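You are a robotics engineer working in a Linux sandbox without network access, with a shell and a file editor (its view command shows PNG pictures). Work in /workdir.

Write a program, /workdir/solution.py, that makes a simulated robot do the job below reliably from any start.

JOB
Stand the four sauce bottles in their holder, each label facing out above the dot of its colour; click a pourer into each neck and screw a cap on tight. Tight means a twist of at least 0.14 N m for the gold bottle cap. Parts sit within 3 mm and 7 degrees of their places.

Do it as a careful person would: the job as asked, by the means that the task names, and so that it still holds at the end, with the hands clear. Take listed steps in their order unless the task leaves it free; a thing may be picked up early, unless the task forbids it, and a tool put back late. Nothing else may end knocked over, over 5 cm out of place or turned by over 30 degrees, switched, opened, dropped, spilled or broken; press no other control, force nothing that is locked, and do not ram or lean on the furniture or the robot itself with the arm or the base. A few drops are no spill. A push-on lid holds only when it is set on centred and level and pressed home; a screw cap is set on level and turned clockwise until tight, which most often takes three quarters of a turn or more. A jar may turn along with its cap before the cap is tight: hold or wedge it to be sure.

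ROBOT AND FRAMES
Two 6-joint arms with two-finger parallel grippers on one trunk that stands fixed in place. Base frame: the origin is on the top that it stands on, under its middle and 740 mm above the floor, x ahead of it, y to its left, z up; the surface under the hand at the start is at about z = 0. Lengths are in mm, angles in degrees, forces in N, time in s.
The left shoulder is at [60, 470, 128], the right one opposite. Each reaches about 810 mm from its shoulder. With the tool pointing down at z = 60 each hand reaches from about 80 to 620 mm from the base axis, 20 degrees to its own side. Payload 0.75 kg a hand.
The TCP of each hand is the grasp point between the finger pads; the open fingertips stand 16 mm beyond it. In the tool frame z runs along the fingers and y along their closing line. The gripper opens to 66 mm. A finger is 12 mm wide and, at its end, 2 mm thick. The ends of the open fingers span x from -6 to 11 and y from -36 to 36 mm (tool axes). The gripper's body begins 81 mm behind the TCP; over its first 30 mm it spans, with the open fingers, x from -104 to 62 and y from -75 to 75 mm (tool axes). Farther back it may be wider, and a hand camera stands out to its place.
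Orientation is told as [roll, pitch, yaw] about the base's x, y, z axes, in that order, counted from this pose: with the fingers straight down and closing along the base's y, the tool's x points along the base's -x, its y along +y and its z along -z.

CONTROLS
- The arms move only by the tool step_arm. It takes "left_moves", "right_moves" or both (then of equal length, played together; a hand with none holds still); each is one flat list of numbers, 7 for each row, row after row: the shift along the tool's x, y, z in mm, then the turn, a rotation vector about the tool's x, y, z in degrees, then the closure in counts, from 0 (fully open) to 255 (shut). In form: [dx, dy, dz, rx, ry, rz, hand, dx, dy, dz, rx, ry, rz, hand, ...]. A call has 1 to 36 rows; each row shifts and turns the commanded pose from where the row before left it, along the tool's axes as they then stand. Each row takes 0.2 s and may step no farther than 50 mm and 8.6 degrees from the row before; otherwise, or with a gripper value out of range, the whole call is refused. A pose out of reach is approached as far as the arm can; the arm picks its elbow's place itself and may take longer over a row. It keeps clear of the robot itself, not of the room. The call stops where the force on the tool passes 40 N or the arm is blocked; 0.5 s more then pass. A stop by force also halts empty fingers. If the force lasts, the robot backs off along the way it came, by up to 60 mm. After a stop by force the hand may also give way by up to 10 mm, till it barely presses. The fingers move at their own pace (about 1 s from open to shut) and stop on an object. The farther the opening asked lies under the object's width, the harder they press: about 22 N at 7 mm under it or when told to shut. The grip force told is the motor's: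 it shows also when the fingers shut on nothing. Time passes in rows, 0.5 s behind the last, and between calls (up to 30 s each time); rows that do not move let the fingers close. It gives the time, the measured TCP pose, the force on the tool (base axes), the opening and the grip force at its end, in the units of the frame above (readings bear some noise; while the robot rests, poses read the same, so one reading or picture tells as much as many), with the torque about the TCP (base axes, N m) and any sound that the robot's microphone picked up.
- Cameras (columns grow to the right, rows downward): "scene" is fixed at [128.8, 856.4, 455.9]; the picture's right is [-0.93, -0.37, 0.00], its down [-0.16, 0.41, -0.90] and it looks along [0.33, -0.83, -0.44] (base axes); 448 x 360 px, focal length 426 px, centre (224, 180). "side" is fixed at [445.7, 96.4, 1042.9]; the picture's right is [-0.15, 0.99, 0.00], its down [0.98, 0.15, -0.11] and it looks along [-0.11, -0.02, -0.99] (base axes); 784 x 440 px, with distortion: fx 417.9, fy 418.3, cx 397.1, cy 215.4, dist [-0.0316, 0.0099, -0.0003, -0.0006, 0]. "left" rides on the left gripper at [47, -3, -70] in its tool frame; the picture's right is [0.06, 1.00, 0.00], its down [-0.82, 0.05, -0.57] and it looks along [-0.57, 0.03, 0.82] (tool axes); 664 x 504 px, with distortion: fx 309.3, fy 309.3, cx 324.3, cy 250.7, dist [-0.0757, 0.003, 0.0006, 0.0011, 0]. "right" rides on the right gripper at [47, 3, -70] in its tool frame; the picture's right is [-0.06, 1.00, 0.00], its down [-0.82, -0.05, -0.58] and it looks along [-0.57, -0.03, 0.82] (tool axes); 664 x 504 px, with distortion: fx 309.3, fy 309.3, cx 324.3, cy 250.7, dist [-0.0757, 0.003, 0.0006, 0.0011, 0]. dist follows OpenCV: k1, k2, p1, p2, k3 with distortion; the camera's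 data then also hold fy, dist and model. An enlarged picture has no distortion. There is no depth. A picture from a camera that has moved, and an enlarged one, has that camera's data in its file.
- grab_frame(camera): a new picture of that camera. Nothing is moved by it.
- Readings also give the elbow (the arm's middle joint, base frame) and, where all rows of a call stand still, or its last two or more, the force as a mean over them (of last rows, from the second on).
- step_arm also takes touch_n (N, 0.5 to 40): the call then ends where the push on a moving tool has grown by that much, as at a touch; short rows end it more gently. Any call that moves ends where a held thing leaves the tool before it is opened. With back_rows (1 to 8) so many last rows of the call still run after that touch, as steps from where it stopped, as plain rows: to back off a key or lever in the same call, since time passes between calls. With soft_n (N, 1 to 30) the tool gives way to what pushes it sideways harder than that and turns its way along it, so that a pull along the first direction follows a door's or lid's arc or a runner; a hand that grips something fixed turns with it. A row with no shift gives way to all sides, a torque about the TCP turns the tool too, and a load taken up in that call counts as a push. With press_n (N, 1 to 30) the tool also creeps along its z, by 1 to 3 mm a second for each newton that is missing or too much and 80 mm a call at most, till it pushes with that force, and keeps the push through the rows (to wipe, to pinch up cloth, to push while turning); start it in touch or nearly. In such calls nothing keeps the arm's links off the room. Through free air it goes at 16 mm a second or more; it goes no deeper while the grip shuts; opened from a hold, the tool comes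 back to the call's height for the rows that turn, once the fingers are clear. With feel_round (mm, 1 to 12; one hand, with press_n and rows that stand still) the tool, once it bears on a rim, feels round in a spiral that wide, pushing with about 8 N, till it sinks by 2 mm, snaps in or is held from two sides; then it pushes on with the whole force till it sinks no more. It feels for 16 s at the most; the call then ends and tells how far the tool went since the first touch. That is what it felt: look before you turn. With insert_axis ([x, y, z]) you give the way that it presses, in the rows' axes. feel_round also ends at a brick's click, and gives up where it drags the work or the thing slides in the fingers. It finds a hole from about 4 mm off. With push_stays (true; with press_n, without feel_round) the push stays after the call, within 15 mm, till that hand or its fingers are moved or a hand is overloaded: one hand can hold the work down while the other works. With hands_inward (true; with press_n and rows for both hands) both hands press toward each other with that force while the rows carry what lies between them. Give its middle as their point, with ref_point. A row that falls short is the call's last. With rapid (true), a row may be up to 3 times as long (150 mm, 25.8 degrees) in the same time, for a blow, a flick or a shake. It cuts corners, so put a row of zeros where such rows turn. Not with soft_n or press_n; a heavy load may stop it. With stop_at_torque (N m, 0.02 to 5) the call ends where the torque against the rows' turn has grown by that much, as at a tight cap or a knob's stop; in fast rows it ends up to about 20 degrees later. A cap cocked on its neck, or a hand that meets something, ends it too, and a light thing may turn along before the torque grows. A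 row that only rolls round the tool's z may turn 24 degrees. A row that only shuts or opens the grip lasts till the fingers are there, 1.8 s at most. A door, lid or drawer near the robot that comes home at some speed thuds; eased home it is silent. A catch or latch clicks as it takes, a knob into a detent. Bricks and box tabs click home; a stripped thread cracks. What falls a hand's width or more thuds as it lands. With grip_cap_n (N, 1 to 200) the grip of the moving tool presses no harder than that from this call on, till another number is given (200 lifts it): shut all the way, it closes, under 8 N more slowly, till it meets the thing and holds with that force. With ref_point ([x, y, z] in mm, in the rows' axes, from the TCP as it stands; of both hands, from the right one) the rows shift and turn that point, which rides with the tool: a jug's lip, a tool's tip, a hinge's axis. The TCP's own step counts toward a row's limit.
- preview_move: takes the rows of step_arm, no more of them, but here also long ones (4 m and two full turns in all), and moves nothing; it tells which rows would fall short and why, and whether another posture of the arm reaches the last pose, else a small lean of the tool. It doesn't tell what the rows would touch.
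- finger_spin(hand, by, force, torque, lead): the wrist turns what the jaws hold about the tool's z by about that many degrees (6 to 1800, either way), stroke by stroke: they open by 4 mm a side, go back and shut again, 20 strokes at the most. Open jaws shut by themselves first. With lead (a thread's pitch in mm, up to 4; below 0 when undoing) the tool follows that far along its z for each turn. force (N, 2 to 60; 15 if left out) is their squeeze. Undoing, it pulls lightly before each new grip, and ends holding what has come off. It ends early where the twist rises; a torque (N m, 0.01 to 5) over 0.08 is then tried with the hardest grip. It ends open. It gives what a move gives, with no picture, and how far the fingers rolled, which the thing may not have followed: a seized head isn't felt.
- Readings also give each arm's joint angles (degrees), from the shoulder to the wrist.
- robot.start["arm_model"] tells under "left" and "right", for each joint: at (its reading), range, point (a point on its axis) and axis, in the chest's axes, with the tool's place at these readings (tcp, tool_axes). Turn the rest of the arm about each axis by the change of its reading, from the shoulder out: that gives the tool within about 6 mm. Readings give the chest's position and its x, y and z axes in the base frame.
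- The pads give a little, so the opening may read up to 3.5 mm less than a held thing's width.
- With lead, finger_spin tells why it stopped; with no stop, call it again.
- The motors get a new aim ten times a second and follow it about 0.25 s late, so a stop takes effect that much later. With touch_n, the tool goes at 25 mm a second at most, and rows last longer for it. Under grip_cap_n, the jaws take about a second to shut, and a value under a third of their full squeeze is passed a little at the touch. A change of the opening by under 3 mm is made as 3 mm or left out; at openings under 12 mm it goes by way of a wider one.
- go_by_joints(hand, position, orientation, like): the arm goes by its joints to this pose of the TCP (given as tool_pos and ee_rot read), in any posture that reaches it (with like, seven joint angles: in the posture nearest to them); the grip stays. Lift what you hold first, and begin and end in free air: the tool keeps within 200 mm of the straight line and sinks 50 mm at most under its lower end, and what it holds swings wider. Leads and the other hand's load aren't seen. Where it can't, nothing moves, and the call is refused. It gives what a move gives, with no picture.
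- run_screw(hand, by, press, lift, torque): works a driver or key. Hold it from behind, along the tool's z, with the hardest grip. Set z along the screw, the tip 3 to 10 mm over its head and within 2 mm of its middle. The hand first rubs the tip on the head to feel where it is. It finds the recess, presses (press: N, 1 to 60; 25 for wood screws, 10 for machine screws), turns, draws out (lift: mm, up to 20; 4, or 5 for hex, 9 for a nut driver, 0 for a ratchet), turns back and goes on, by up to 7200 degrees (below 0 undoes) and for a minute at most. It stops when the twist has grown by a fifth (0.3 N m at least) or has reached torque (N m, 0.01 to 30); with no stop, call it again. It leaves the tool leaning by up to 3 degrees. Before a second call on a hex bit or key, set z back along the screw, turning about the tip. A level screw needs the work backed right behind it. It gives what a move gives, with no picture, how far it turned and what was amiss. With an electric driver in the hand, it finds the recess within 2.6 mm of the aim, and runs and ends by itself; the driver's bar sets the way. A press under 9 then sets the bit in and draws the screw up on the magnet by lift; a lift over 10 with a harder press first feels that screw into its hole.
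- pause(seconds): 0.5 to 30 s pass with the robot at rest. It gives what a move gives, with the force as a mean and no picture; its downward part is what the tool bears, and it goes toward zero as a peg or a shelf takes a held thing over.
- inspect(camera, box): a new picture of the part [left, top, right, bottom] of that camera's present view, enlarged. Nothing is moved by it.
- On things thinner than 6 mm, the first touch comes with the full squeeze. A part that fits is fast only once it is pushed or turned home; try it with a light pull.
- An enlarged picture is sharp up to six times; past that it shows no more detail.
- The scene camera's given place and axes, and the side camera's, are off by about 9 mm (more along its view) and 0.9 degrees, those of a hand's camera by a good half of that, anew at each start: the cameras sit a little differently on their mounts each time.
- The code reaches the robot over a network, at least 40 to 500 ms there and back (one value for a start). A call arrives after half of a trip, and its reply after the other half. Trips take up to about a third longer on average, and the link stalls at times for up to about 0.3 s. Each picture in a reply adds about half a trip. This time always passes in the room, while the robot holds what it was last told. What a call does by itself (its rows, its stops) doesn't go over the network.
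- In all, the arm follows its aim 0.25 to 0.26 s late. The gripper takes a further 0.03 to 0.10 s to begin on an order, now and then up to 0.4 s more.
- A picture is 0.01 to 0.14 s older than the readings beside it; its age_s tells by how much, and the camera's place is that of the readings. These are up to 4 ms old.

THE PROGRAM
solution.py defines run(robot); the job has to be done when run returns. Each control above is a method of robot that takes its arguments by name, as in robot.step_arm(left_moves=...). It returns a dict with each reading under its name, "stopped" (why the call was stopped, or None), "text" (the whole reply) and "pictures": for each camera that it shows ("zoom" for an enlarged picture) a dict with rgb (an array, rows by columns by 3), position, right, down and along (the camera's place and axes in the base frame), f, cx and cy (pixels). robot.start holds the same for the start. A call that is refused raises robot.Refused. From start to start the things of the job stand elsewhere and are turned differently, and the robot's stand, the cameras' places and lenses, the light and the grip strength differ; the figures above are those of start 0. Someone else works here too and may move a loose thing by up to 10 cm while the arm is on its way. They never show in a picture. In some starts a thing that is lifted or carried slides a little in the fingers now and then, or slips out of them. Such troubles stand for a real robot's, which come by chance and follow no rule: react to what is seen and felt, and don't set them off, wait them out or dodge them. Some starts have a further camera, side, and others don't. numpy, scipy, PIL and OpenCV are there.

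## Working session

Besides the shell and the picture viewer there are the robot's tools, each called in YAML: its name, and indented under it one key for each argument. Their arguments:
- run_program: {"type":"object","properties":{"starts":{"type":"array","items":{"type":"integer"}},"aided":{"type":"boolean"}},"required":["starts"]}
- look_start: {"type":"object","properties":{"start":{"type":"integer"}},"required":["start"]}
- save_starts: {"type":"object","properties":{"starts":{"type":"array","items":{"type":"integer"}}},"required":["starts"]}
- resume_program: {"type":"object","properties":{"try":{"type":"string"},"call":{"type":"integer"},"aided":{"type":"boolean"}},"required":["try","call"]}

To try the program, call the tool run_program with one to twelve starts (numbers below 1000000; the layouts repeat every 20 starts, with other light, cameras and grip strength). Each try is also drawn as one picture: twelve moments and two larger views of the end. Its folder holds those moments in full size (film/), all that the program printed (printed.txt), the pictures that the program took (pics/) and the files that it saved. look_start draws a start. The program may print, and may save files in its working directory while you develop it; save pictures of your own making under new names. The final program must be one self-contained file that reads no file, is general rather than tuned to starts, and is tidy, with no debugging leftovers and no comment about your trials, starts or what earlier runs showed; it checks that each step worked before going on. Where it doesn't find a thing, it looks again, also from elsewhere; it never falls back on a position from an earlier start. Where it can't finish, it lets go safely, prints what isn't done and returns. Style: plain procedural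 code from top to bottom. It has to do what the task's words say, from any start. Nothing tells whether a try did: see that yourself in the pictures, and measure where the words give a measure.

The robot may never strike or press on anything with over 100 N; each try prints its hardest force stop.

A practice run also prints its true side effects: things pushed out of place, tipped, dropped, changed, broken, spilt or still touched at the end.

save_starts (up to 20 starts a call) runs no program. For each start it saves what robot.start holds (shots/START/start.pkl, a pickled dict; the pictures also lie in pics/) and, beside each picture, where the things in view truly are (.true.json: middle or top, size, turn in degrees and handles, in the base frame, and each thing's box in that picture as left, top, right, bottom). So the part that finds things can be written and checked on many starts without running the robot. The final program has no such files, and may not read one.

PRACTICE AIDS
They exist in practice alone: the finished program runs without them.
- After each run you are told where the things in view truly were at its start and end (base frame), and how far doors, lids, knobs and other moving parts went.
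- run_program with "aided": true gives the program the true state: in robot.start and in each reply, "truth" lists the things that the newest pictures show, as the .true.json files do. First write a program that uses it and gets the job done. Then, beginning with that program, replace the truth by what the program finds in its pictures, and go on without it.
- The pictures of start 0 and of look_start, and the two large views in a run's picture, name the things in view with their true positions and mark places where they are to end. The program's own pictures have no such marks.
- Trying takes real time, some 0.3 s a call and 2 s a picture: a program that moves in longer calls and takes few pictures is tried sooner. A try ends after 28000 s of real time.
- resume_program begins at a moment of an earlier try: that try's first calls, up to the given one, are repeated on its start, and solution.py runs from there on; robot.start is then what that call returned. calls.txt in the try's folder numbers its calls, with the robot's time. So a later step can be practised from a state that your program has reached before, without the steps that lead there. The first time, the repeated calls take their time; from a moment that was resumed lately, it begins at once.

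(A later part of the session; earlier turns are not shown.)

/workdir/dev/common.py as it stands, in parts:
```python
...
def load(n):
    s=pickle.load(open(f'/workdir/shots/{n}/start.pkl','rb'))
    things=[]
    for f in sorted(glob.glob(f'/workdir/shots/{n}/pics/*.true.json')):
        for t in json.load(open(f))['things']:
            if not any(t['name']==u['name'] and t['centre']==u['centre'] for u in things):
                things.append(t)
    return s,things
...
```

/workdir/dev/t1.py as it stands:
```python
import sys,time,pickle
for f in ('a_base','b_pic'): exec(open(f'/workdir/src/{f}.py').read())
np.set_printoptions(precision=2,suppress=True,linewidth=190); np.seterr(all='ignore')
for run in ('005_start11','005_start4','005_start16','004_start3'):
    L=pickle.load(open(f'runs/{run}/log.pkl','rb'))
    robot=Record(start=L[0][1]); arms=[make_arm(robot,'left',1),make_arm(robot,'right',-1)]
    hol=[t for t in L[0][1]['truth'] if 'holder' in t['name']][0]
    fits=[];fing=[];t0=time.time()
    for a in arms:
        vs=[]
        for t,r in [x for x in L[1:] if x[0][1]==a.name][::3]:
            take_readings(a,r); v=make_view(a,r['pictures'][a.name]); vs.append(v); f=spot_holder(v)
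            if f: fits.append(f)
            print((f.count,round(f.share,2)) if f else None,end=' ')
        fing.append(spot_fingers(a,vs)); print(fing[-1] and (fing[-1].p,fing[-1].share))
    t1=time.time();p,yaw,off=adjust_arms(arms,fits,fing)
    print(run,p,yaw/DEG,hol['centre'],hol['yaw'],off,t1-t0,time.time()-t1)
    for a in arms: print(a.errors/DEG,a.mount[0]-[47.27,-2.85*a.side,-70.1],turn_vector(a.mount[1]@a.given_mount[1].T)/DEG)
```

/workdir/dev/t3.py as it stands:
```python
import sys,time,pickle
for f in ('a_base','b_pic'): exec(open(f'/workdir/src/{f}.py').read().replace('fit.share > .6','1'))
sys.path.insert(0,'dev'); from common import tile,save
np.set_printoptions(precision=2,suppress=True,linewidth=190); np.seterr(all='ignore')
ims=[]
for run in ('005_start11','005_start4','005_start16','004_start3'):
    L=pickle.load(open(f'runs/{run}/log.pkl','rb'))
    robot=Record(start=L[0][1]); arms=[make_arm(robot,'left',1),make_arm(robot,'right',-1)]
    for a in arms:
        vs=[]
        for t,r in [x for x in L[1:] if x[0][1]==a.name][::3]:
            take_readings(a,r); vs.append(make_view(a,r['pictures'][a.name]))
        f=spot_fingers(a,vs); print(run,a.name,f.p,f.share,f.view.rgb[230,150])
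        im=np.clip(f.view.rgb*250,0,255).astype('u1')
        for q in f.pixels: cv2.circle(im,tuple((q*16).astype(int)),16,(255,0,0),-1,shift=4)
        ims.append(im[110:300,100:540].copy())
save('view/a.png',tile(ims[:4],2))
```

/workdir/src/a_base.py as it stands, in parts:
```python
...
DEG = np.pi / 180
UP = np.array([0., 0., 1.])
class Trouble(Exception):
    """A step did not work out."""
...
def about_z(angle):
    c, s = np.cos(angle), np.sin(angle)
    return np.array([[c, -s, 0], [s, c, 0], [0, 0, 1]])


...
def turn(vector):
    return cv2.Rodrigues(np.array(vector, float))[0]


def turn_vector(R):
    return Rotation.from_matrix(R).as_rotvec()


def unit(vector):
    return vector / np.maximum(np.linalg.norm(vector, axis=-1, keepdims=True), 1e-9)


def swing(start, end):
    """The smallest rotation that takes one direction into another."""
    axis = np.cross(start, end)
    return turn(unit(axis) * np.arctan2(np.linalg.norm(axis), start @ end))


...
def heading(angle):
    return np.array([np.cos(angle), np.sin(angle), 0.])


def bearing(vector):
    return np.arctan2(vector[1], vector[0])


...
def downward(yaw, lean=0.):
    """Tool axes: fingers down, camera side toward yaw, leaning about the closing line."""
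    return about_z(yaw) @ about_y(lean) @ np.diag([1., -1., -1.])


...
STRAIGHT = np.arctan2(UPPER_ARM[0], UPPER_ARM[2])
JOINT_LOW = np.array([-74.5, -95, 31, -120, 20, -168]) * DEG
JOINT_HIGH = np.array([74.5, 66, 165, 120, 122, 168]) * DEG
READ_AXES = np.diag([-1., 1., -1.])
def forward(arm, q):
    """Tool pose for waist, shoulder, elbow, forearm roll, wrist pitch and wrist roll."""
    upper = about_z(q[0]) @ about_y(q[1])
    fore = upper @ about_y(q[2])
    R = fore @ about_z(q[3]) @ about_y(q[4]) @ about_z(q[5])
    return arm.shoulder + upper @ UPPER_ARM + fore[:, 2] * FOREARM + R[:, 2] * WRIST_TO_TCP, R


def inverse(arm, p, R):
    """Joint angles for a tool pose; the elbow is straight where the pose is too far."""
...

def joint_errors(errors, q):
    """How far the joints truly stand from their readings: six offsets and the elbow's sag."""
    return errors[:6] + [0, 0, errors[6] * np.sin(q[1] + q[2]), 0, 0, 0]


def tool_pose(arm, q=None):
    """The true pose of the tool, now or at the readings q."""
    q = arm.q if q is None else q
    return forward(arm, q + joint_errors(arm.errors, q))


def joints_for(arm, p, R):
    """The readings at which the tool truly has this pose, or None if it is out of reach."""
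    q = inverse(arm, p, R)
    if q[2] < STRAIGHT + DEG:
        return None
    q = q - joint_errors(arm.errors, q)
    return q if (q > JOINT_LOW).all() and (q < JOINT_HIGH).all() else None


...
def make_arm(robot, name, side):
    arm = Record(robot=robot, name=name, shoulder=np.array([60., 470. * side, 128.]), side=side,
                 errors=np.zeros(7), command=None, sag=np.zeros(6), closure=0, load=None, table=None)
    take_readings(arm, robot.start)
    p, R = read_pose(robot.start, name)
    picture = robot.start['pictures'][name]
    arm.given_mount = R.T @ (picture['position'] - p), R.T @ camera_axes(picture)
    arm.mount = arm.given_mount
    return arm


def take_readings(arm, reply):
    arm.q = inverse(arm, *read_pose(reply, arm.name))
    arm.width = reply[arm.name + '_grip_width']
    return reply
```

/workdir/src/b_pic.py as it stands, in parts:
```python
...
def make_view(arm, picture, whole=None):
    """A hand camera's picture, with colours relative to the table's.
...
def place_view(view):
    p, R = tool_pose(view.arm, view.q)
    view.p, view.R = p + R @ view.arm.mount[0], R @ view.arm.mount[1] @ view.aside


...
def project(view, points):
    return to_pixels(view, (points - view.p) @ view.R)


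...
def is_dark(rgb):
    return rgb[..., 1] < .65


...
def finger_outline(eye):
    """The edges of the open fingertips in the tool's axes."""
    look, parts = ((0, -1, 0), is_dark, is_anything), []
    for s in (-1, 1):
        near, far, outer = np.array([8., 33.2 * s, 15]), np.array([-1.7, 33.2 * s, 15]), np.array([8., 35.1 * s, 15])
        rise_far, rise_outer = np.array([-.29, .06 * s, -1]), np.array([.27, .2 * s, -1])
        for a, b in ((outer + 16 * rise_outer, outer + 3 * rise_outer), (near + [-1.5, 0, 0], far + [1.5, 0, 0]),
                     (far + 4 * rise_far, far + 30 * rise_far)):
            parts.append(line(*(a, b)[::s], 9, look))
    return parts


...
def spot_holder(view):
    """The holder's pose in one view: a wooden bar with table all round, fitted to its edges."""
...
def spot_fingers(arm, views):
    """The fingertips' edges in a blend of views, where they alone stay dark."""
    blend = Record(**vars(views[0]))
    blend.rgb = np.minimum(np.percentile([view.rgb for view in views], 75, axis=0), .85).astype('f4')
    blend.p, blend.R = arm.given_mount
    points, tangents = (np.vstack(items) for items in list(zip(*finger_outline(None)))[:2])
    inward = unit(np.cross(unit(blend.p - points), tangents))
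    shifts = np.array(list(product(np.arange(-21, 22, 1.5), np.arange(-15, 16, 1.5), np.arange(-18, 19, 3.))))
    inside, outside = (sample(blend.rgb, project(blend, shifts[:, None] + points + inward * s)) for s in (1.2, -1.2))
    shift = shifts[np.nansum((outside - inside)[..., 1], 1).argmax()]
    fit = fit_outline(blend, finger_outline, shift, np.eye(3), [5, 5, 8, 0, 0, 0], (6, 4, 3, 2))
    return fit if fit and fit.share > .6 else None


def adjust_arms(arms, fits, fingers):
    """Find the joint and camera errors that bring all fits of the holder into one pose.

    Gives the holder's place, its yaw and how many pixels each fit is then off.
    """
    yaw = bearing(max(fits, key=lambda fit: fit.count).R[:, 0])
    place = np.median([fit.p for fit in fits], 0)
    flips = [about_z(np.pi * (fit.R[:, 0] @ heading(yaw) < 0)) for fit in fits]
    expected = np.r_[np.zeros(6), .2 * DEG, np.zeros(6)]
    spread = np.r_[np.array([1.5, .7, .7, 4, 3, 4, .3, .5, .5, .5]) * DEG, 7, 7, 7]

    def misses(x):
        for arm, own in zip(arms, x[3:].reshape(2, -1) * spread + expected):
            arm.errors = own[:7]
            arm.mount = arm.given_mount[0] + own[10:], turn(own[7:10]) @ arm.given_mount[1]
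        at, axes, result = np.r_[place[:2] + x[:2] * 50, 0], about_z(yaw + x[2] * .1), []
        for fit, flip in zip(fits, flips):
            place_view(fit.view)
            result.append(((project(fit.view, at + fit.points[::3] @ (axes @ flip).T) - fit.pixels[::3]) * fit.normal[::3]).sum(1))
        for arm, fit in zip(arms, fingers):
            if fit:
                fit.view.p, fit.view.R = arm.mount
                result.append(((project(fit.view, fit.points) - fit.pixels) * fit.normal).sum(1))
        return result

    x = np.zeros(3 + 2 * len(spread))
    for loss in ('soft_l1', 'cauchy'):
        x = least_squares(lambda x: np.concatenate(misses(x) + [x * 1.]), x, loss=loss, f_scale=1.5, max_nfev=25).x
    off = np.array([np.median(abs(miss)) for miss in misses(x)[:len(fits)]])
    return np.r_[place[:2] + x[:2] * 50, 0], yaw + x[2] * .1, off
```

View /workdir/view/a.png

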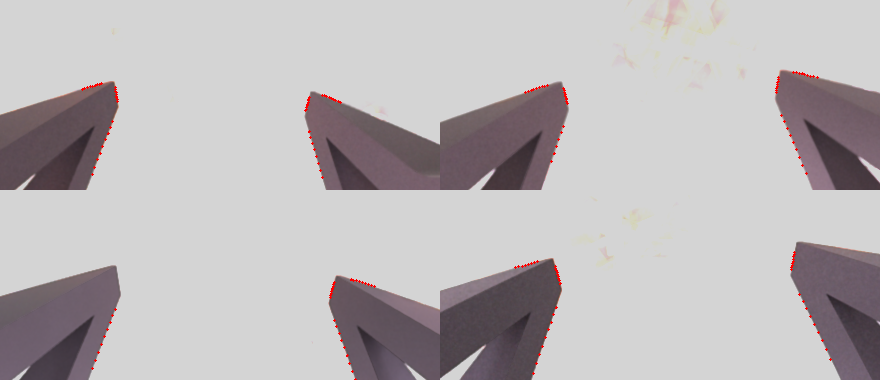

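```bash
cd /workdir; python3 - <<'E'
s=open('src/b_pic.py').read()
s=s.replace("75, axis=0), .85)","75, axis=0), 1)").replace("return rgb[..., 1] < .65","return rgb[..., 1] < .8").replace("[5, 5, 8, 0, 0, 0], (6, 4, 3, 2))","[5, 5, 8, .01, .01, .01], (8, 6, 4, 3, 2))")
open('src/b_pic.py','w').write(s)
E
python3 dev/t3.py
cat > dev/t2.py <<'E'
import sys,time,pickle,os
for f in ('a_base','b_pic'): exec(open(f'/workdir/src/{f}.py').read())
np.set_printoptions(precision=1,suppress=True,linewidth=220); np.seterr(all='ignore')
for run in sys.argv[1:]:
    L=pickle.load(open(f'runs/{run}/log.pkl','rb'))
    robot=Record(start=L[0][1]); arms=[make_arm(robot,'left',1),make_arm(robot,'right',-1)]
    hol=[t for t in L[0][1]['truth'] if 'holder' in t['name']][0]
    for a in arms:
        vs=[];fits=[]
        for t,r in [x for x in L[1:] if x[0][1]==a.name]:
            take_readings(a,r); v=make_view(a,r['pictures'][a.name]); vs.append(v)
            f=spot_holder(v)
            if f and f.share>.6: fits.append(f)
        fg=spot_fingers(a,vs); sh=a.shoulder.copy()
        yaw=hol['yaw']*DEG;at=np.r_[hol['centre'][:2],0]
        for sb,st,sl in ((0,0,0),(1,0,0),(0,0,1),(1,1,0),(1,1,1)):
            spread=np.r_[np.array([3,2,2,4,3,4,1,.5,.5,.5])*DEG,7,7,7,[6*sb]*3,.3*DEG,[st*DEG]*2,[5*sl]*3]
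            def misses(x):
                global UPPER_ARM,FOREARM,WRIST_TO_TCP
                o=x*spread;a.errors=o[:7];a.mount=a.given_mount[0]+o[10:13],turn(o[7:10])@a.given_mount[1];a.shoulder=sh+o[13:16];res=[]
                UPPER_ARM=np.array([59.55,0,300+o[19]]);FOREARM=300+o[20];WRIST_TO_TCP=199.8+o[21];B=turn([o[17],o[18],0])
                for f in fits:
                    place_view(f.view);A=about_z(yaw+o[16]+np.pi*(f.R[:,0]@heading(yaw)<0));f.view.p=sh+B@(f.view.p-sh);f.view.R=B@f.view.R
                    res.append(((project(f.view,at+f.points[::3]@A.T)-f.pixels[::3])*f.normal[::3]).sum(1))
                fg.view.p,fg.view.R=a.mount;res.append(((project(fg.view,fg.points)-fg.pixels)*fg.normal).sum(1))
                return np.concatenate(res+[x*.5])
            o=least_squares(misses,np.zeros(22),loss='soft_l1',max_nfev=20);x=o.x*spread
            print(run[4:],a.name[0],'cost %.0f'%o.cost,x[:7]/DEG,x[13:16],x[17:19]/DEG,x[19:])
        misses(np.zeros(22))
E
export OMP_NUM_THREADS=1; python3 dev/t2.py 005_start11 005_start4 > /tmp/o1 & python3 dev/t2.py 005_start16 004_start3 >/tmp/o2; wait; cat /tmp/o1 /tmp/o2
```

```text
005_start11 left [-5.81 -2.36 11.33] 1.0 [0.39 0.31 0.34]
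005_start11 right [1.35 1.4  2.67] 1.0 [0.46 0.4  0.41]
005_start4 left [ 2.17 -0.46  1.5 ] 1.0 [0.45 0.39 0.44]
005_start4 right [ 9.42  3.64 -4.52] 1.0 [0.32 0.29 0.32]
005_start16 left [-0.11 -2.67 -3.43] 1.0 [0.55 0.46 0.52]
005_start16 right [ 8.09 -5.53 -7.02] 1.0 [0.41 0.33 0.36]
004_start3 left [-0.98  3.19 -1.42] 1.0 [0.38 0.34 0.36]
004_start3 right [ 1.42 -4.16  4.9 ] 1.0 [0.37 0.31 0.35]
start11 l cost 223 [-0.   0.2  0.1 -1.7 -1.4  4.3 -0.3] [0. 0. 0.] [0. 0.] [0. 0. 0.]
start11 l cost 59 [ 0.3  0.1 -1.2 -1.8 -1.8  4.2  0.9] [-4.5  2.5 -1.3] [0. 0.] [0. 0. 0.]
start11 l cost 67 [-0.  -0.1 -0.3 -1.7 -2.1  4.3  0.4] [ 0.  0. -0.] [0. 0.] [-0.8 -3.5  1.2]
start11 l cost 58 [ 0.4  0.4 -1.1 -1.8 -1.8  4.2  0.8] [-4.7  2.5 -1.4] [-0.2 -0.2] [0. 0. 0.]
start11 l cost 47 [ 0.4  0.1 -0.3 -1.8 -2.1  4.3  0.3] [-4.7  2.3  1.7] [0.1 0. ] [ 0.9 -0.8  2. ]
start11 r cost 114 [ 2.1  1.3 -5.1 -5.9  0.3 -1.5  4.1] [0. 0. 0.] [0. 0.] [0. 0. 0.]
start11 r cost 47 [ 1.9  0.2  0.2 -5.7  0.6 -1.6 -0.7] [ 1.4  4.1 -4.8] [0. 0.] [0. 0. 0.]
start11 r cost 53 [ 2.   0.8 -1.8 -5.8  0.6 -1.6  1.1] [ 0. -0. -0.] [0. 0.] [1.3 3.3 3.3]
start11 r cost 40 [ 1.9 -0.1  0.9 -5.7  0.6 -1.5 -1.3] [ 2.2  5.1 -1.6] [-0.8 -0. ] [0. 0. 0.]
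start11 r cost 36 [ 1.9 -0.4  0.5 -5.7  0.6 -1.5 -0.8] [ 1.6  5.6 -0.4] [-1.   0.1] [-0.3  0.2  1.3]
start4 l cost 277 [-0.3  0.7 -1.5  2.6  1.9 -1.9  0.5] [0. 0. 0.] [0. 0.] [0. 0. 0.]
start4 l cost 79 [-0.5  0.4  0.6  2.7  1.8 -1.9 -0.9] [ 1.8 -4.  -0.1] [0. 0.] [0. 0. 0.]
start4 l cost 115 [-0.4  0.6 -0.4  2.7  2.1 -2.  -0.3] [-0.  0.  0.] [ 0. -0.] [2.8 2.8 3.1]
start4 l cost 78 [-0.4  0.2  0.6  2.7  1.8 -1.9 -0.9] [ 2.1 -4.  -0.3] [0.  0.2] [0. 0. 0.]
start4 l cost 69 [-0.4  0.1  0.3  2.7  1.9 -2.  -0.7] [ 1.9 -3.2  0. ] [0.1 0.2] [0.6 0.8 1.4]
start4 r cost 130 [ 0.2 -0.2  2.1  0.9 -1.3 -0.9 -1.8] [0. 0. 0.] [0. 0.] [0. 0. 0.]
start4 r cost 72 [ 0.1 -0.1  1.3  0.8 -1.5 -1.1 -1.2] [-1.9 -1.9 -0.2] [0. 0.] [0. 0. 0.]
start4 r cost 88 [ 0.2 -0.4  1.5  0.9 -1.5 -0.9 -1.1] [-0.  0.  0.] [-0. -0.] [-1.2 -1.1  0.7]
start4 r cost 70 [ 0.1 -0.   1.2  0.8 -1.5 -1.1 -1.1] [-1.5 -2.   0.9] [0.  0.2] [0. 0. 0.]
start4 r cost 61 [ 0.1 -0.1  1.   0.9 -1.5 -1.  -0.9] [-1.5 -2.8  2.3] [-0.1  0.2] [0.5 0.8 1.6]
start16 l cost 102 [-0.7 -0.3 -0.7 -0.1 -2.9  0.2  1.7] [0. 0. 0.] [0. 0.] [0. 0. 0.]
start16 l cost 76 [-0.4  0.2  0.1 -0.2 -3.  -0.2  0.6] [-3.6  1.1  2.8] [0. 0.] [0. 0. 0.]
start16 l cost 87 [-0.7 -0.3 -0.9 -0.2 -2.9 -0.3  1.6] [-0. -0.  0.] [-0. -0.] [-1.3 -1.4  0.5]
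start16 l cost 67 [-0.3 -0.3 -0.6 -0.3 -3.  -0.2  1.3] [-4.6  0.4  4.8] [ 0.8 -0.1] [0. 0. 0.]
start16 l cost 59 [-0.3 -0.7 -0.3 -0.3 -3.  -0.3  0.9] [-4.   0.6  5.8] [ 1.1 -0. ] [ 0.6 -0.4  2.1]
start16 r cost 51 [ 1.   0.4 -0.4 -1.9 -0.5 -0.7 -0. ] [0. 0. 0.] [0. 0.] [0. 0. 0.]
start16 r cost 50 [ 0.4  0.3 -0.3 -1.9 -0.5 -0.7 -0.2] [-4.7  1.8 -0.9] [0. 0.] [0. 0. 0.]
start16 r cost 44 [ 1.   0.4  0.8 -1.9 -0.5 -0.7 -1.4] [ 0. -0. -0.] [0. 0.] [ 1.  -0.8  1.7]
start16 r cost 49 [ 0.4  0.3 -0.5 -2.  -0.5 -0.7  0.1] [-4.7  1.8 -0.9] [0.  0.1] [0. 0. 0.]
start16 r cost 43 [ 0.4  0.1  0.7 -2.  -0.5 -0.7 -1.2] [-4.5  2.4  0.3] [-0.2  0.2] [ 0.8 -1.2  1.5]
start3 l cost 211 [ 0.9 -1.   5.2 -4.1 -1.  -2.4 -4.4] [0. 0. 0.] [0. 0.] [0. 0. 0.]
start3 l cost 68 [ 1.3 -0.6  0.1 -4.1 -0.5 -2.2 -0.7] [-5.3  2.8 -2.8] [0. 0.] [0. 0. 0.]
start3 l cost 109 [ 0.9 -0.6  1.9 -4.1 -1.1 -2.1 -1.8] [-0.  0. -0.] [0. 0.] [-2.  -3.5 -1.5]
start3 l cost 56 [ 1.3 -0.   0.7 -4.  -0.7 -2.1 -1.1] [-5.   3.2 -1.7] [-0.6  0.2] [0. 0. 0.]
start3 l cost 51 [ 1.4 -0.   0.9 -4.  -0.6 -2.  -1.5] [-6.5  4.9 -0.1] [-0.5  0.3] [1.  1.2 2.3]
start3 r cost 168 [ 2.3 -0.1  5.3 -3.2 -3.1  4.6 -4.8] [0. 0. 0.] [0. 0.] [0. 0. 0.]
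start3 r cost 76 [ 1.4  0.1 -0.4 -3.2 -2.9  4.4  0.2] [-8.  -0.1 -2.2] [0. 0.] [0. 0. 0.]
start3 r cost 113 [ 2.4 -0.2 -0.5 -3.2 -3.1  4.5  0.8] [-0.  0. -0.] [-0.  0.] [-1.8 -2.   0.7]
start3 r cost 73 [ 1.4 -0.3 -0.1 -3.2 -3.   4.4  0. ] [-7.6  0.1 -1.4] [-0.3  0.4] [0. 0. 0.]
start3 r cost 63 [ 1.4  0.2 -2.1 -3.2 -2.8  4.4  1.8] [-8.2 -1.4 -0.8] [0.1 0.3] [0.4 1.2 1.7]
```

```bash
cd /workdir; python3 - <<'E'
s=open('src/a_base.py').read()
s=s.replace('''def joint_errors(errors, q):
    """How far the joints truly stand from their readings: six offsets and the elbow's sag."""
    return errors[:6] + [0, 0, errors[6] * np.sin(q[1] + q[2]), 0, 0, 0]


''','')
s=s.replace('''    q = arm.q if q is None else q
    return forward(arm, q + joint_errors(arm.errors, q))
''','''    p, R = forward(arm, (arm.q if q is None else q) + arm.joint_errors)
    return p + arm.foot_error, R
''')
s=s.replace('''    q = inverse(arm, p, R)
    if q[2] < STRAIGHT + DEG:
        return None
    q = q - joint_errors(arm.errors, q)
''','''    q = inverse(arm, p - arm.foot_error, R) - arm.joint_errors
''')
s=s.replace("errors=np.zeros(7), command=None, sag=np.zeros(6), closure=0, load=None, table=None)","joint_errors=np.zeros(6), foot_error=np.zeros(3), command=None, sag=np.zeros(6),\n                 opening=66., load=None, table=None)")
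open('src/a_base.py','w').write(s)
s=open('src/b_pic.py').read()
s=s.replace("33.2 * s, 15]), np.array([-1.7, 33.2 * s, 15]), np.array([8., 35.1 * s, 15])","33.2 * s, 16]), np.array([-1.7, 33.2 * s, 16]), np.array([8., 35.1 * s, 16])")
s=s.replace("    expected = np.r_[np.zeros(6), .2 * DEG, np.zeros(6)]\n","")
s=s.replace("np.r_[np.array([1.5, .7, .7, 4, 3, 4, .3, .5, .5, .5]) * DEG, 7, 7, 7]","np.r_[np.array([1.5, .6, .6, 4, 3, 4, .5, .5, .5]) * DEG, 7, 7, 7, 4, 4, 3]")
s=s.replace(" * spread + expected):"," * spread):")
s=s.replace("arm.errors = own[:7]","arm.joint_errors, arm.foot_error = own[:6], own[12:]")
s=s.replace("own[10:], turn(own[7:10])","own[9:12], turn(own[6:9])").replace("[x * 1.]","[x * .7]")
open('src/b_pic.py','w').write(s)
E
sed -i 's/print(a.errors\/DEG,/print(a.joint_errors\/DEG,a.foot_error,/' dev/t1.py
python3 dev/t1.py 2>&1 | sed 's/np.int64//g; s/np.float64//g; s/((.*))//' | grep .
cat > src/c_move.py <<'E'

# ---------------------------------------------------------------- room

# Each kind is a stack of upright boxes: half length, half width, corner radius, top.
SHAPES = {'holder': [(155, 37, 0, 32)], 'bottle': [(21.5, 21.5, 3, 86), (16, 16, 16, 104)],
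          'cap': [(16.5, 16.5, 16.5, 32)], 'pourer': [(13, 13, 13, 12), (7, 7, 7, 23)], 'post': [(50, 50, 50, 900)]}
LEAFLET_HALF, LEAFLET_TOP, LEAFLET_LEAN = 210., 265., 160.
HAND_BOXES = [((-22, 25), (-75, 75), (-104, -76)), ((25, 64), (-12, 12), (-94, -66)),
              ((-122, -20), (-25, 25), (-142, -94)), ((-40, 35), (-28, 28), (-235, -104))]
HAND_BODY = np.array([point for box in HAND_BOXES for point in
                      product(*(np.linspace(low, high, 2 + int((high - low) / 26)) for low, high in box))])
TRAVEL_HEIGHT = 165.


def make_thing(kind, p, yaw=0.):
    return Record(kind=kind, p=np.array(p, float), yaw=yaw)


def hand_points(opening):
    rise, across, out, side = np.array(list(product((0, 10, 22, 36, 50, 65, 82), (-1, 0, 1), (0, 1), (-1, 1)))).T
    width = opening / 2 + np.where(out, 2 + np.minimum(.39 * rise, 26), .06 * rise)
    return np.vstack([HAND_BODY, np.column_stack([3 + across * np.minimum(5 + .28 * rise, 26), side * width, 16 - rise])])


def gap_to(thing, points):
    """How far each point is from a thing."""
    x, y, z = ((points - thing.p) @ about_z(thing.yaw)).T
    if thing.kind == 'leaflet':
        face = (z * LEAFLET_LEAN - x * LEAFLET_TOP) / np.hypot(LEAFLET_LEAN, LEAFLET_TOP)
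        return np.max([abs(y) - LEAFLET_HALF, face, z - LEAFLET_TOP], 0) - 6
    gaps = []
    for half_x, half_y, radius, top in SHAPES[thing.kind]:
        dx, dy = abs(x) - half_x + radius, abs(y) - half_y + radius
        side = np.hypot(np.maximum(dx, 0), np.maximum(dy, 0)) + np.minimum(np.maximum(dx, dy), 0) - radius
        gaps.append(np.hypot(np.maximum(side, 0), np.maximum(z - top, 0)) + np.minimum(np.maximum(side, z - top), 0))
    return np.min(gaps, 0)


def room_for(points, things):
    return min(gap_to(thing, points).min() for thing in things)


def load_points(arm):
    """Points round the foot of what the hand holds, in the tool's axes."""
    if arm.load is None:
        return np.zeros((0, 3))
    half_x, half_y = SHAPES[arm.load.kind][0][:2]
    return arm.grip.p + np.array(list(product((-half_x, 0, half_x), (-half_y, 0, half_y), (0,)))) @ arm.grip.R.T


def room_along(job, arm, path, opening, spare=()):
    """The least gap between the hand with its load and anything not spared, over a list of readings."""
    shape = np.vstack([hand_points(opening), load_points(arm)])
    points = np.vstack([p + shape @ R.T for p, R in (tool_pose(arm, q) for q in path)])
    others = [thing for thing in job.things if not any(thing is other for other in (arm.load, *spare))]
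    return room_for(points, others)


# ---------------------------------------------------------------- moving

FRICTION = np.array([.2, 1., .6, .3, .4, .3]) * DEG
FAST, SLOW = 40., 9.


def closure(opening):
    return float(np.clip(255 * (1 - opening / 66), 0, 255))


def step(arm, rows, **options):
    moves = [float(value) for row in rows for value in (*row, closure(arm.opening))]
    reply = take_readings(arm, arm.robot.step_arm(**{arm.name + '_moves': moves}, **options))
    if reply['stopped'] or options or any('out of reach' in key for key in reply):
        arm.command = None
    return reply


def set_opening(arm, opening):
    arm.opening = opening
    return step(arm, np.zeros((2, 6)))


def subdivide(path, limit):
    """The same way through joint space in steps of limited size."""
    result = [path[0]]
    for a, b in zip(path, path[1:]):
        result += list(np.linspace(a, b, 2 + int(abs(b - a).max() / limit))[1:])
    return np.array(result)


def rows_through(arm, commands, speed):
    """Rows that lead through these joint commands, starting and ending gently."""
    commands = subdivide(commands, 2 * DEG)

    def rows_between(angles):
        poses = [forward(arm, q) for q in angles]
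        return np.array([[*R.T @ (p2 - p), *turn_vector(R.T @ R2) / DEG] for (p, R), (p2, R2) in zip(poses, poses[1:])])

    fine = rows_between(commands)
    cost = np.maximum(np.linalg.norm(fine[:, :3], axis=1) / speed, np.linalg.norm(fine[:, 3:], axis=1) / min(8, speed / 2))
    cost = np.r_[0, np.cumsum(cost + 1e-6)]
    shares = np.r_[.5, np.ones(int(np.ceil(max(cost[-1] - 1, 0)))), .5]
    marks = np.r_[0, np.cumsum(shares)] * cost[-1] / shares.sum()
    return rows_between(np.column_stack([np.interp(marks, cost, joint) for joint in commands.T]))


def follow(arm, path, speed=FAST):
    """Lead the arm through a list of readings; the command runs ahead of each joint by its friction."""
    known = arm.command is not None
    commands, last, driven = [arm.command if known else arm.q + arm.sag], arm.q, np.zeros(6, bool)
    for q in path:
        moving = abs(q - last) > .03 * DEG
        commands.append(q + np.where(moving, arm.sag + FRICTION * np.sign(q - last), commands[-1] - last))
        commands[-1][2] = max(commands[-1][2], STRAIGHT + 16.5 * DEG)
        last, driven = q, driven | moving
    rows = np.vstack([rows_through(arm, commands, speed), np.zeros((1, 6))])
    arm.command = commands[-1] if known else None
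    for first in range(0, len(rows), 36):
        reply = step(arm, rows[first:first + 36])
        if reply['stopped']:
            raise Trouble(f'the {arm.name} arm was stopped: {reply["stopped"]}')
    if arm.command is not None:
        arm.sag = np.clip(arm.sag + driven * (last - arm.q), -2.5 * DEG, 2.5 * DEG)
    return reply


def find_command(arm):
    """After a feeling move the arm's aim is unknown; a move by joints in free air sets it anew."""
    if arm.command is None:
        command = np.clip(arm.q + arm.sag, JOINT_LOW - DEG, JOINT_HIGH + DEG)
        p, R = forward(arm, command)
        angles = Rotation.from_matrix(R @ READ_AXES).as_euler('xyz', degrees=True)
        like = np.insert(command * [-arm.side, 1, 1, -arm.side, 1, -arm.side] / DEG, 2, 0)
        take_readings(arm, arm.robot.go_by_joints(hand=arm.name, position=p.tolist(), orientation=angles.tolist(),
                                                  like=like.tolist()))
        arm.command = command


def joints_leaning(arm, p, R, most):
    """Readings for a pose, leaning the fingers outward by up to most where it is too far."""
    axis = np.cross(unit((p - arm.shoulder) * [1, 1, 0]), UP)
    for lean in np.arange(0, most + 1e-6, DEG):
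        q = joints_for(arm, p, turn(axis * lean) @ R)
        if q is not None:
            return q
    return None


def straight(arm, start, end, R, most=0.):
    """Readings along a straight line, or None if part of it is out of reach."""
    path = [joints_leaning(arm, p, R, most) for p in np.linspace(start, end, 2 + int(np.linalg.norm(end - start) / 15))]
    return None if any(q is None for q in path) else path


def rise(job, arm):
    """Go straight up till the fingers and their load clear everything on the table."""
    p, R = tool_pose(arm)
    lowest = (p + np.vstack([hand_points(66), load_points(arm)]) @ R.T)[:, 2].min()
    if lowest < TRAVEL_HEIGHT - 15:
        axis, path = np.cross(unit((p - arm.shoulder) * [1, 1, 0]), UP), []
        for height in np.linspace(0, TRAVEL_HEIGHT - lowest, 2 + int((TRAVEL_HEIGHT - lowest) / 15))[1:]:
            for lean in np.arange(30) * DEG:
                q = inverse(arm, p + UP * height - arm.foot_error, turn(axis * lean) @ R) - arm.joint_errors
                if q[2] > min(JOINT_LOW[2], arm.q[2]):
                    break
            path.append(q)
        follow(arm, path, FAST / 2)
    find_command(arm)


def travel(job, arm, path):
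    """Go high up to the start of a list of readings, past the leaflet if need be, and then along it."""
    rise(job, arm)

    def drawn_in(q):
        return np.r_[q[0], -8 * DEG, 82 * DEG, 0, 100 * DEG, q[5]]

    here, there = arm.q, path[0]
    ways = [[there], [drawn_in((here + there) / 2), there], [drawn_in(here), drawn_in(there), there]]
    rooms = [min(room_along(job, arm, subdivide([here] + way, 4 * DEG), 66), 20) for way in ways]
    way = ways[int(np.argmax(np.array(rooms) - [0, 2, 4]))]
    follow(arm, list(subdivide([here] + way, 10 * DEG)[1:]) + list(path[1:]))


def park(job, arm):
    goal = joints_for(arm, arm.shoulder + [270, 10 * arm.side, 172], downward(0))
    if abs(goal - arm.q)[:3].max() > 8 * DEG:
        travel(job, arm, [goal])


def settle(arm, p, R, tolerance, tries=5):
    """Bring the tool to a pose by small corrections; gives how far the fingertips are still off."""
    goal = joints_for(arm, p, R)
    if goal is None:
        raise Trouble(f'a place is out of the {arm.name} arm\'s reach')
    for attempt in range(tries + 1):
        at, axes = tool_pose(arm)
        miss = at + 20 * axes[:, 2] - p - 20 * R[:, 2]
        if attempt == tries or (np.hypot(*miss[:2]) < tolerance and abs(miss[2]) < 2 * tolerance
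                                and np.linalg.norm(turn_vector(R.T @ axes)) < 1.2 * DEG):
            return miss
        needed = abs(goal - arm.q) * [500, 500, 400, 200, 200, 60] > tolerance / 2
        follow(arm, [np.where(needed, goal, arm.q)], SLOW)


# ---------------------------------------------------------------- looking

CLEAR_RAY = np.array([-np.sin(11 * DEG), 0, np.cos(11 * DEG)])


def snap(job, arm):
    view = make_view(arm, arm.robot.grab_frame(camera=arm.name)['pictures'][arm.name])
    job.views.append(view)
    return view


def viewpoint(job, arm, target, eye, yaws):
    """Readings that put the camera at eye with the target clear of the fingers, for the first yaw that works."""
    for yaw in yaws:
        R = swing(downward(yaw) @ CLEAR_RAY, unit(target - eye)) @ downward(yaw)
        q = joints_for(arm, eye - R @ arm.mount[0], R)
        if q is not None and q[4] > 35 * DEG and room_along(job, arm, [q], 66) > 25:
            return q
    return None


def look_down(job, arm, target, distance, yaws, aside=0., slant=0.):
    """Take a picture of a place from above, or from nearer the shoulder where that is out of reach."""
    toward = unit((arm.shoulder - target) * [1, 1, 0])
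    inward = heading(-arm.side * JOINT_HIGH[0] + arm.side * np.pi / 2)
    for slope, shift in sorted(product(np.arange(slant, 1.7, .1), np.arange(0, 1, .2)), key=sum):
        eye = target + distance * unit(UP + toward * slope + np.cross(UP, toward) * aside + inward * shift)
        eye = target + (eye - target) * max(1, (TRAVEL_HEIGHT + 90 - target[2]) / (eye - target)[2])
        q = viewpoint(job, arm, target, eye, yaws)
        if q is not None:
            travel(job, arm, [q])
            return snap(job, arm)
    return None


def survey(job):
    """Look the table over with both hands and calibrate them on the holder."""
    fits = []
    for arm in job.arms:
        find_command(arm)
    for arm in job.arms[::-1]:
        park(job, arm)
    for arm in job.arms:
        for x, y in ((130, 330), (130, 80), (340, 80), (560, 80), (560, 380), (340, 380)):
            view = look_down(job, arm, np.array([x, y * arm.side, 0.]), 400, [0], slant=.35 * (x > 500))
            fits.append(view and spot_holder(view))
        park(job, arm)
    fits = [fit for fit in fits if fit]
    if not fits:
        raise Trouble('the holder was not found')
    rough = max(fits, key=lambda fit: fit.count)
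    place, across = np.median([fit.p for fit in fits], 0) * [1, 1, 0], bearing(rough.R[:, 1])
    for arm in job.arms:
        own = across + np.pi * (heading(across) @ (place - arm.shoulder) < 0)
        for distance, aside, slant, twist in ((270, -.45, 0, 0), (260, 0, .6, 0), (270, .45, 0, 0), (270, 0, 0, np.pi)):
            view = look_down(job, arm, place, distance, own + twist + np.array([0, .4, -.4, .8, -.8]), aside, slant)
            fits.append(view and spot_holder(view))
        park(job, arm)
    fits = [fit for fit in fits if fit]
    fingers = [spot_fingers(arm, [view for view in job.views if view.arm is arm]) for arm in job.arms]
    place, yaw, off = adjust_arms(job.arms, fits, fingers)
    for view in job.views:
        place_view(view)
    job.holder = make_thing('holder', place, yaw)
    job.things.append(job.holder)
    note('survey', place, yaw / DEG, off, [fit.view.arm.name[0] for fit in fits], [f and f.share for f in fingers])

E
```

```text
005_start11 [295.43 -74.19   0.  ] 169.56631268388165 [294.0, -69.0, 16.0] 170.0 [0.23 0.05 0.17 0.13 0.22 0.11 0.19 0.17 0.26 0.18 0.11 0.15 0.23 0.25 0.14 0.16] 8.870795488357544 1.8473703861236572
[ 0.01 -0.38  0.25 -1.77 -2.02  4.09] [ 0.35 -2.18 -2.59] [ 6.14  3.04 -9.25] [-0.46 -0.31 -0.15]
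[ 1.4   0.34 -0.66 -5.83  0.92 -1.61] [-0.4   2.31 -4.29] [-2.17 -1.57 -1.67] [ 0.24  0.27 -0.1 ]
005_start4 [260.84  12.14   0.  ] 128.17705735414933 [261.0, 9.0, 16.0] 128.0 [0.21 0.17 0.08 0.08 0.18 0.1  0.08 0.14 0.2  0.32 0.08 0.11 0.1  0.22 0.13 0.13] 7.967121124267578 1.6086218357086182
[-0.23  0.44 -0.4   2.67  1.86 -1.94] [ 0.06 -1.2   0.65] [-1.3  -1.29 -0.09] [-0.63  0.04  0.23]
[ 0.22 -0.33 -0.16  0.89 -1.03 -1.06] [-0.1   1.1  -3.15] [-9.13 -3.26  5.4 ] [-0.07 -0.15  0.39]
005_start16 [226.62 -18.79   0.  ] 176.12057326480593 [222.0, -17.0, 16.0] -4.0 [0.16 0.41 0.22 0.26 0.16 0.23 0.24 0.18 0.13 0.18 0.14 0.16 0.19 0.11 0.42 0.12] 7.841237306594849 1.4483139514923096
[-0.36  0.39  0.62 -0.11 -3.1  -0.46] [-0.03 -0.55  5.24] [-1.86  2.32  5.  ] [-0.08  0.08 -0.1 ]
[ 0.4   0.12 -0.48 -1.94 -0.33 -0.69] [-0.05  0.6  -1.59] [-7.79  4.78  8.13] [ 0.1   0.16 -0.44]
004_start3 [273.72 -61.69   0.  ] 90.93891310047243 [266.0, -60.0, 16.0] 91.0 [0.08 0.2  0.19 0.34 0.22 0.27 0.14 0.12 0.17 0.11 0.3  0.19 0.25 0.1  0.33 0.35] 8.083215475082397 1.6247470378875732
[ 1.39 -0.57 -0.66 -4.06 -0.54 -2.12] [ 0.85  1.57 -2.98] [ 1.06 -1.83  3.13] [-0.27  0.16 -0.39]
[ 1.18  0.24 -0.22 -3.01 -2.94  4.32] [-0.89 -1.56 -0.22] [-1.79  3.76 -3.45] [-0.1   0.01  0.28]
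```

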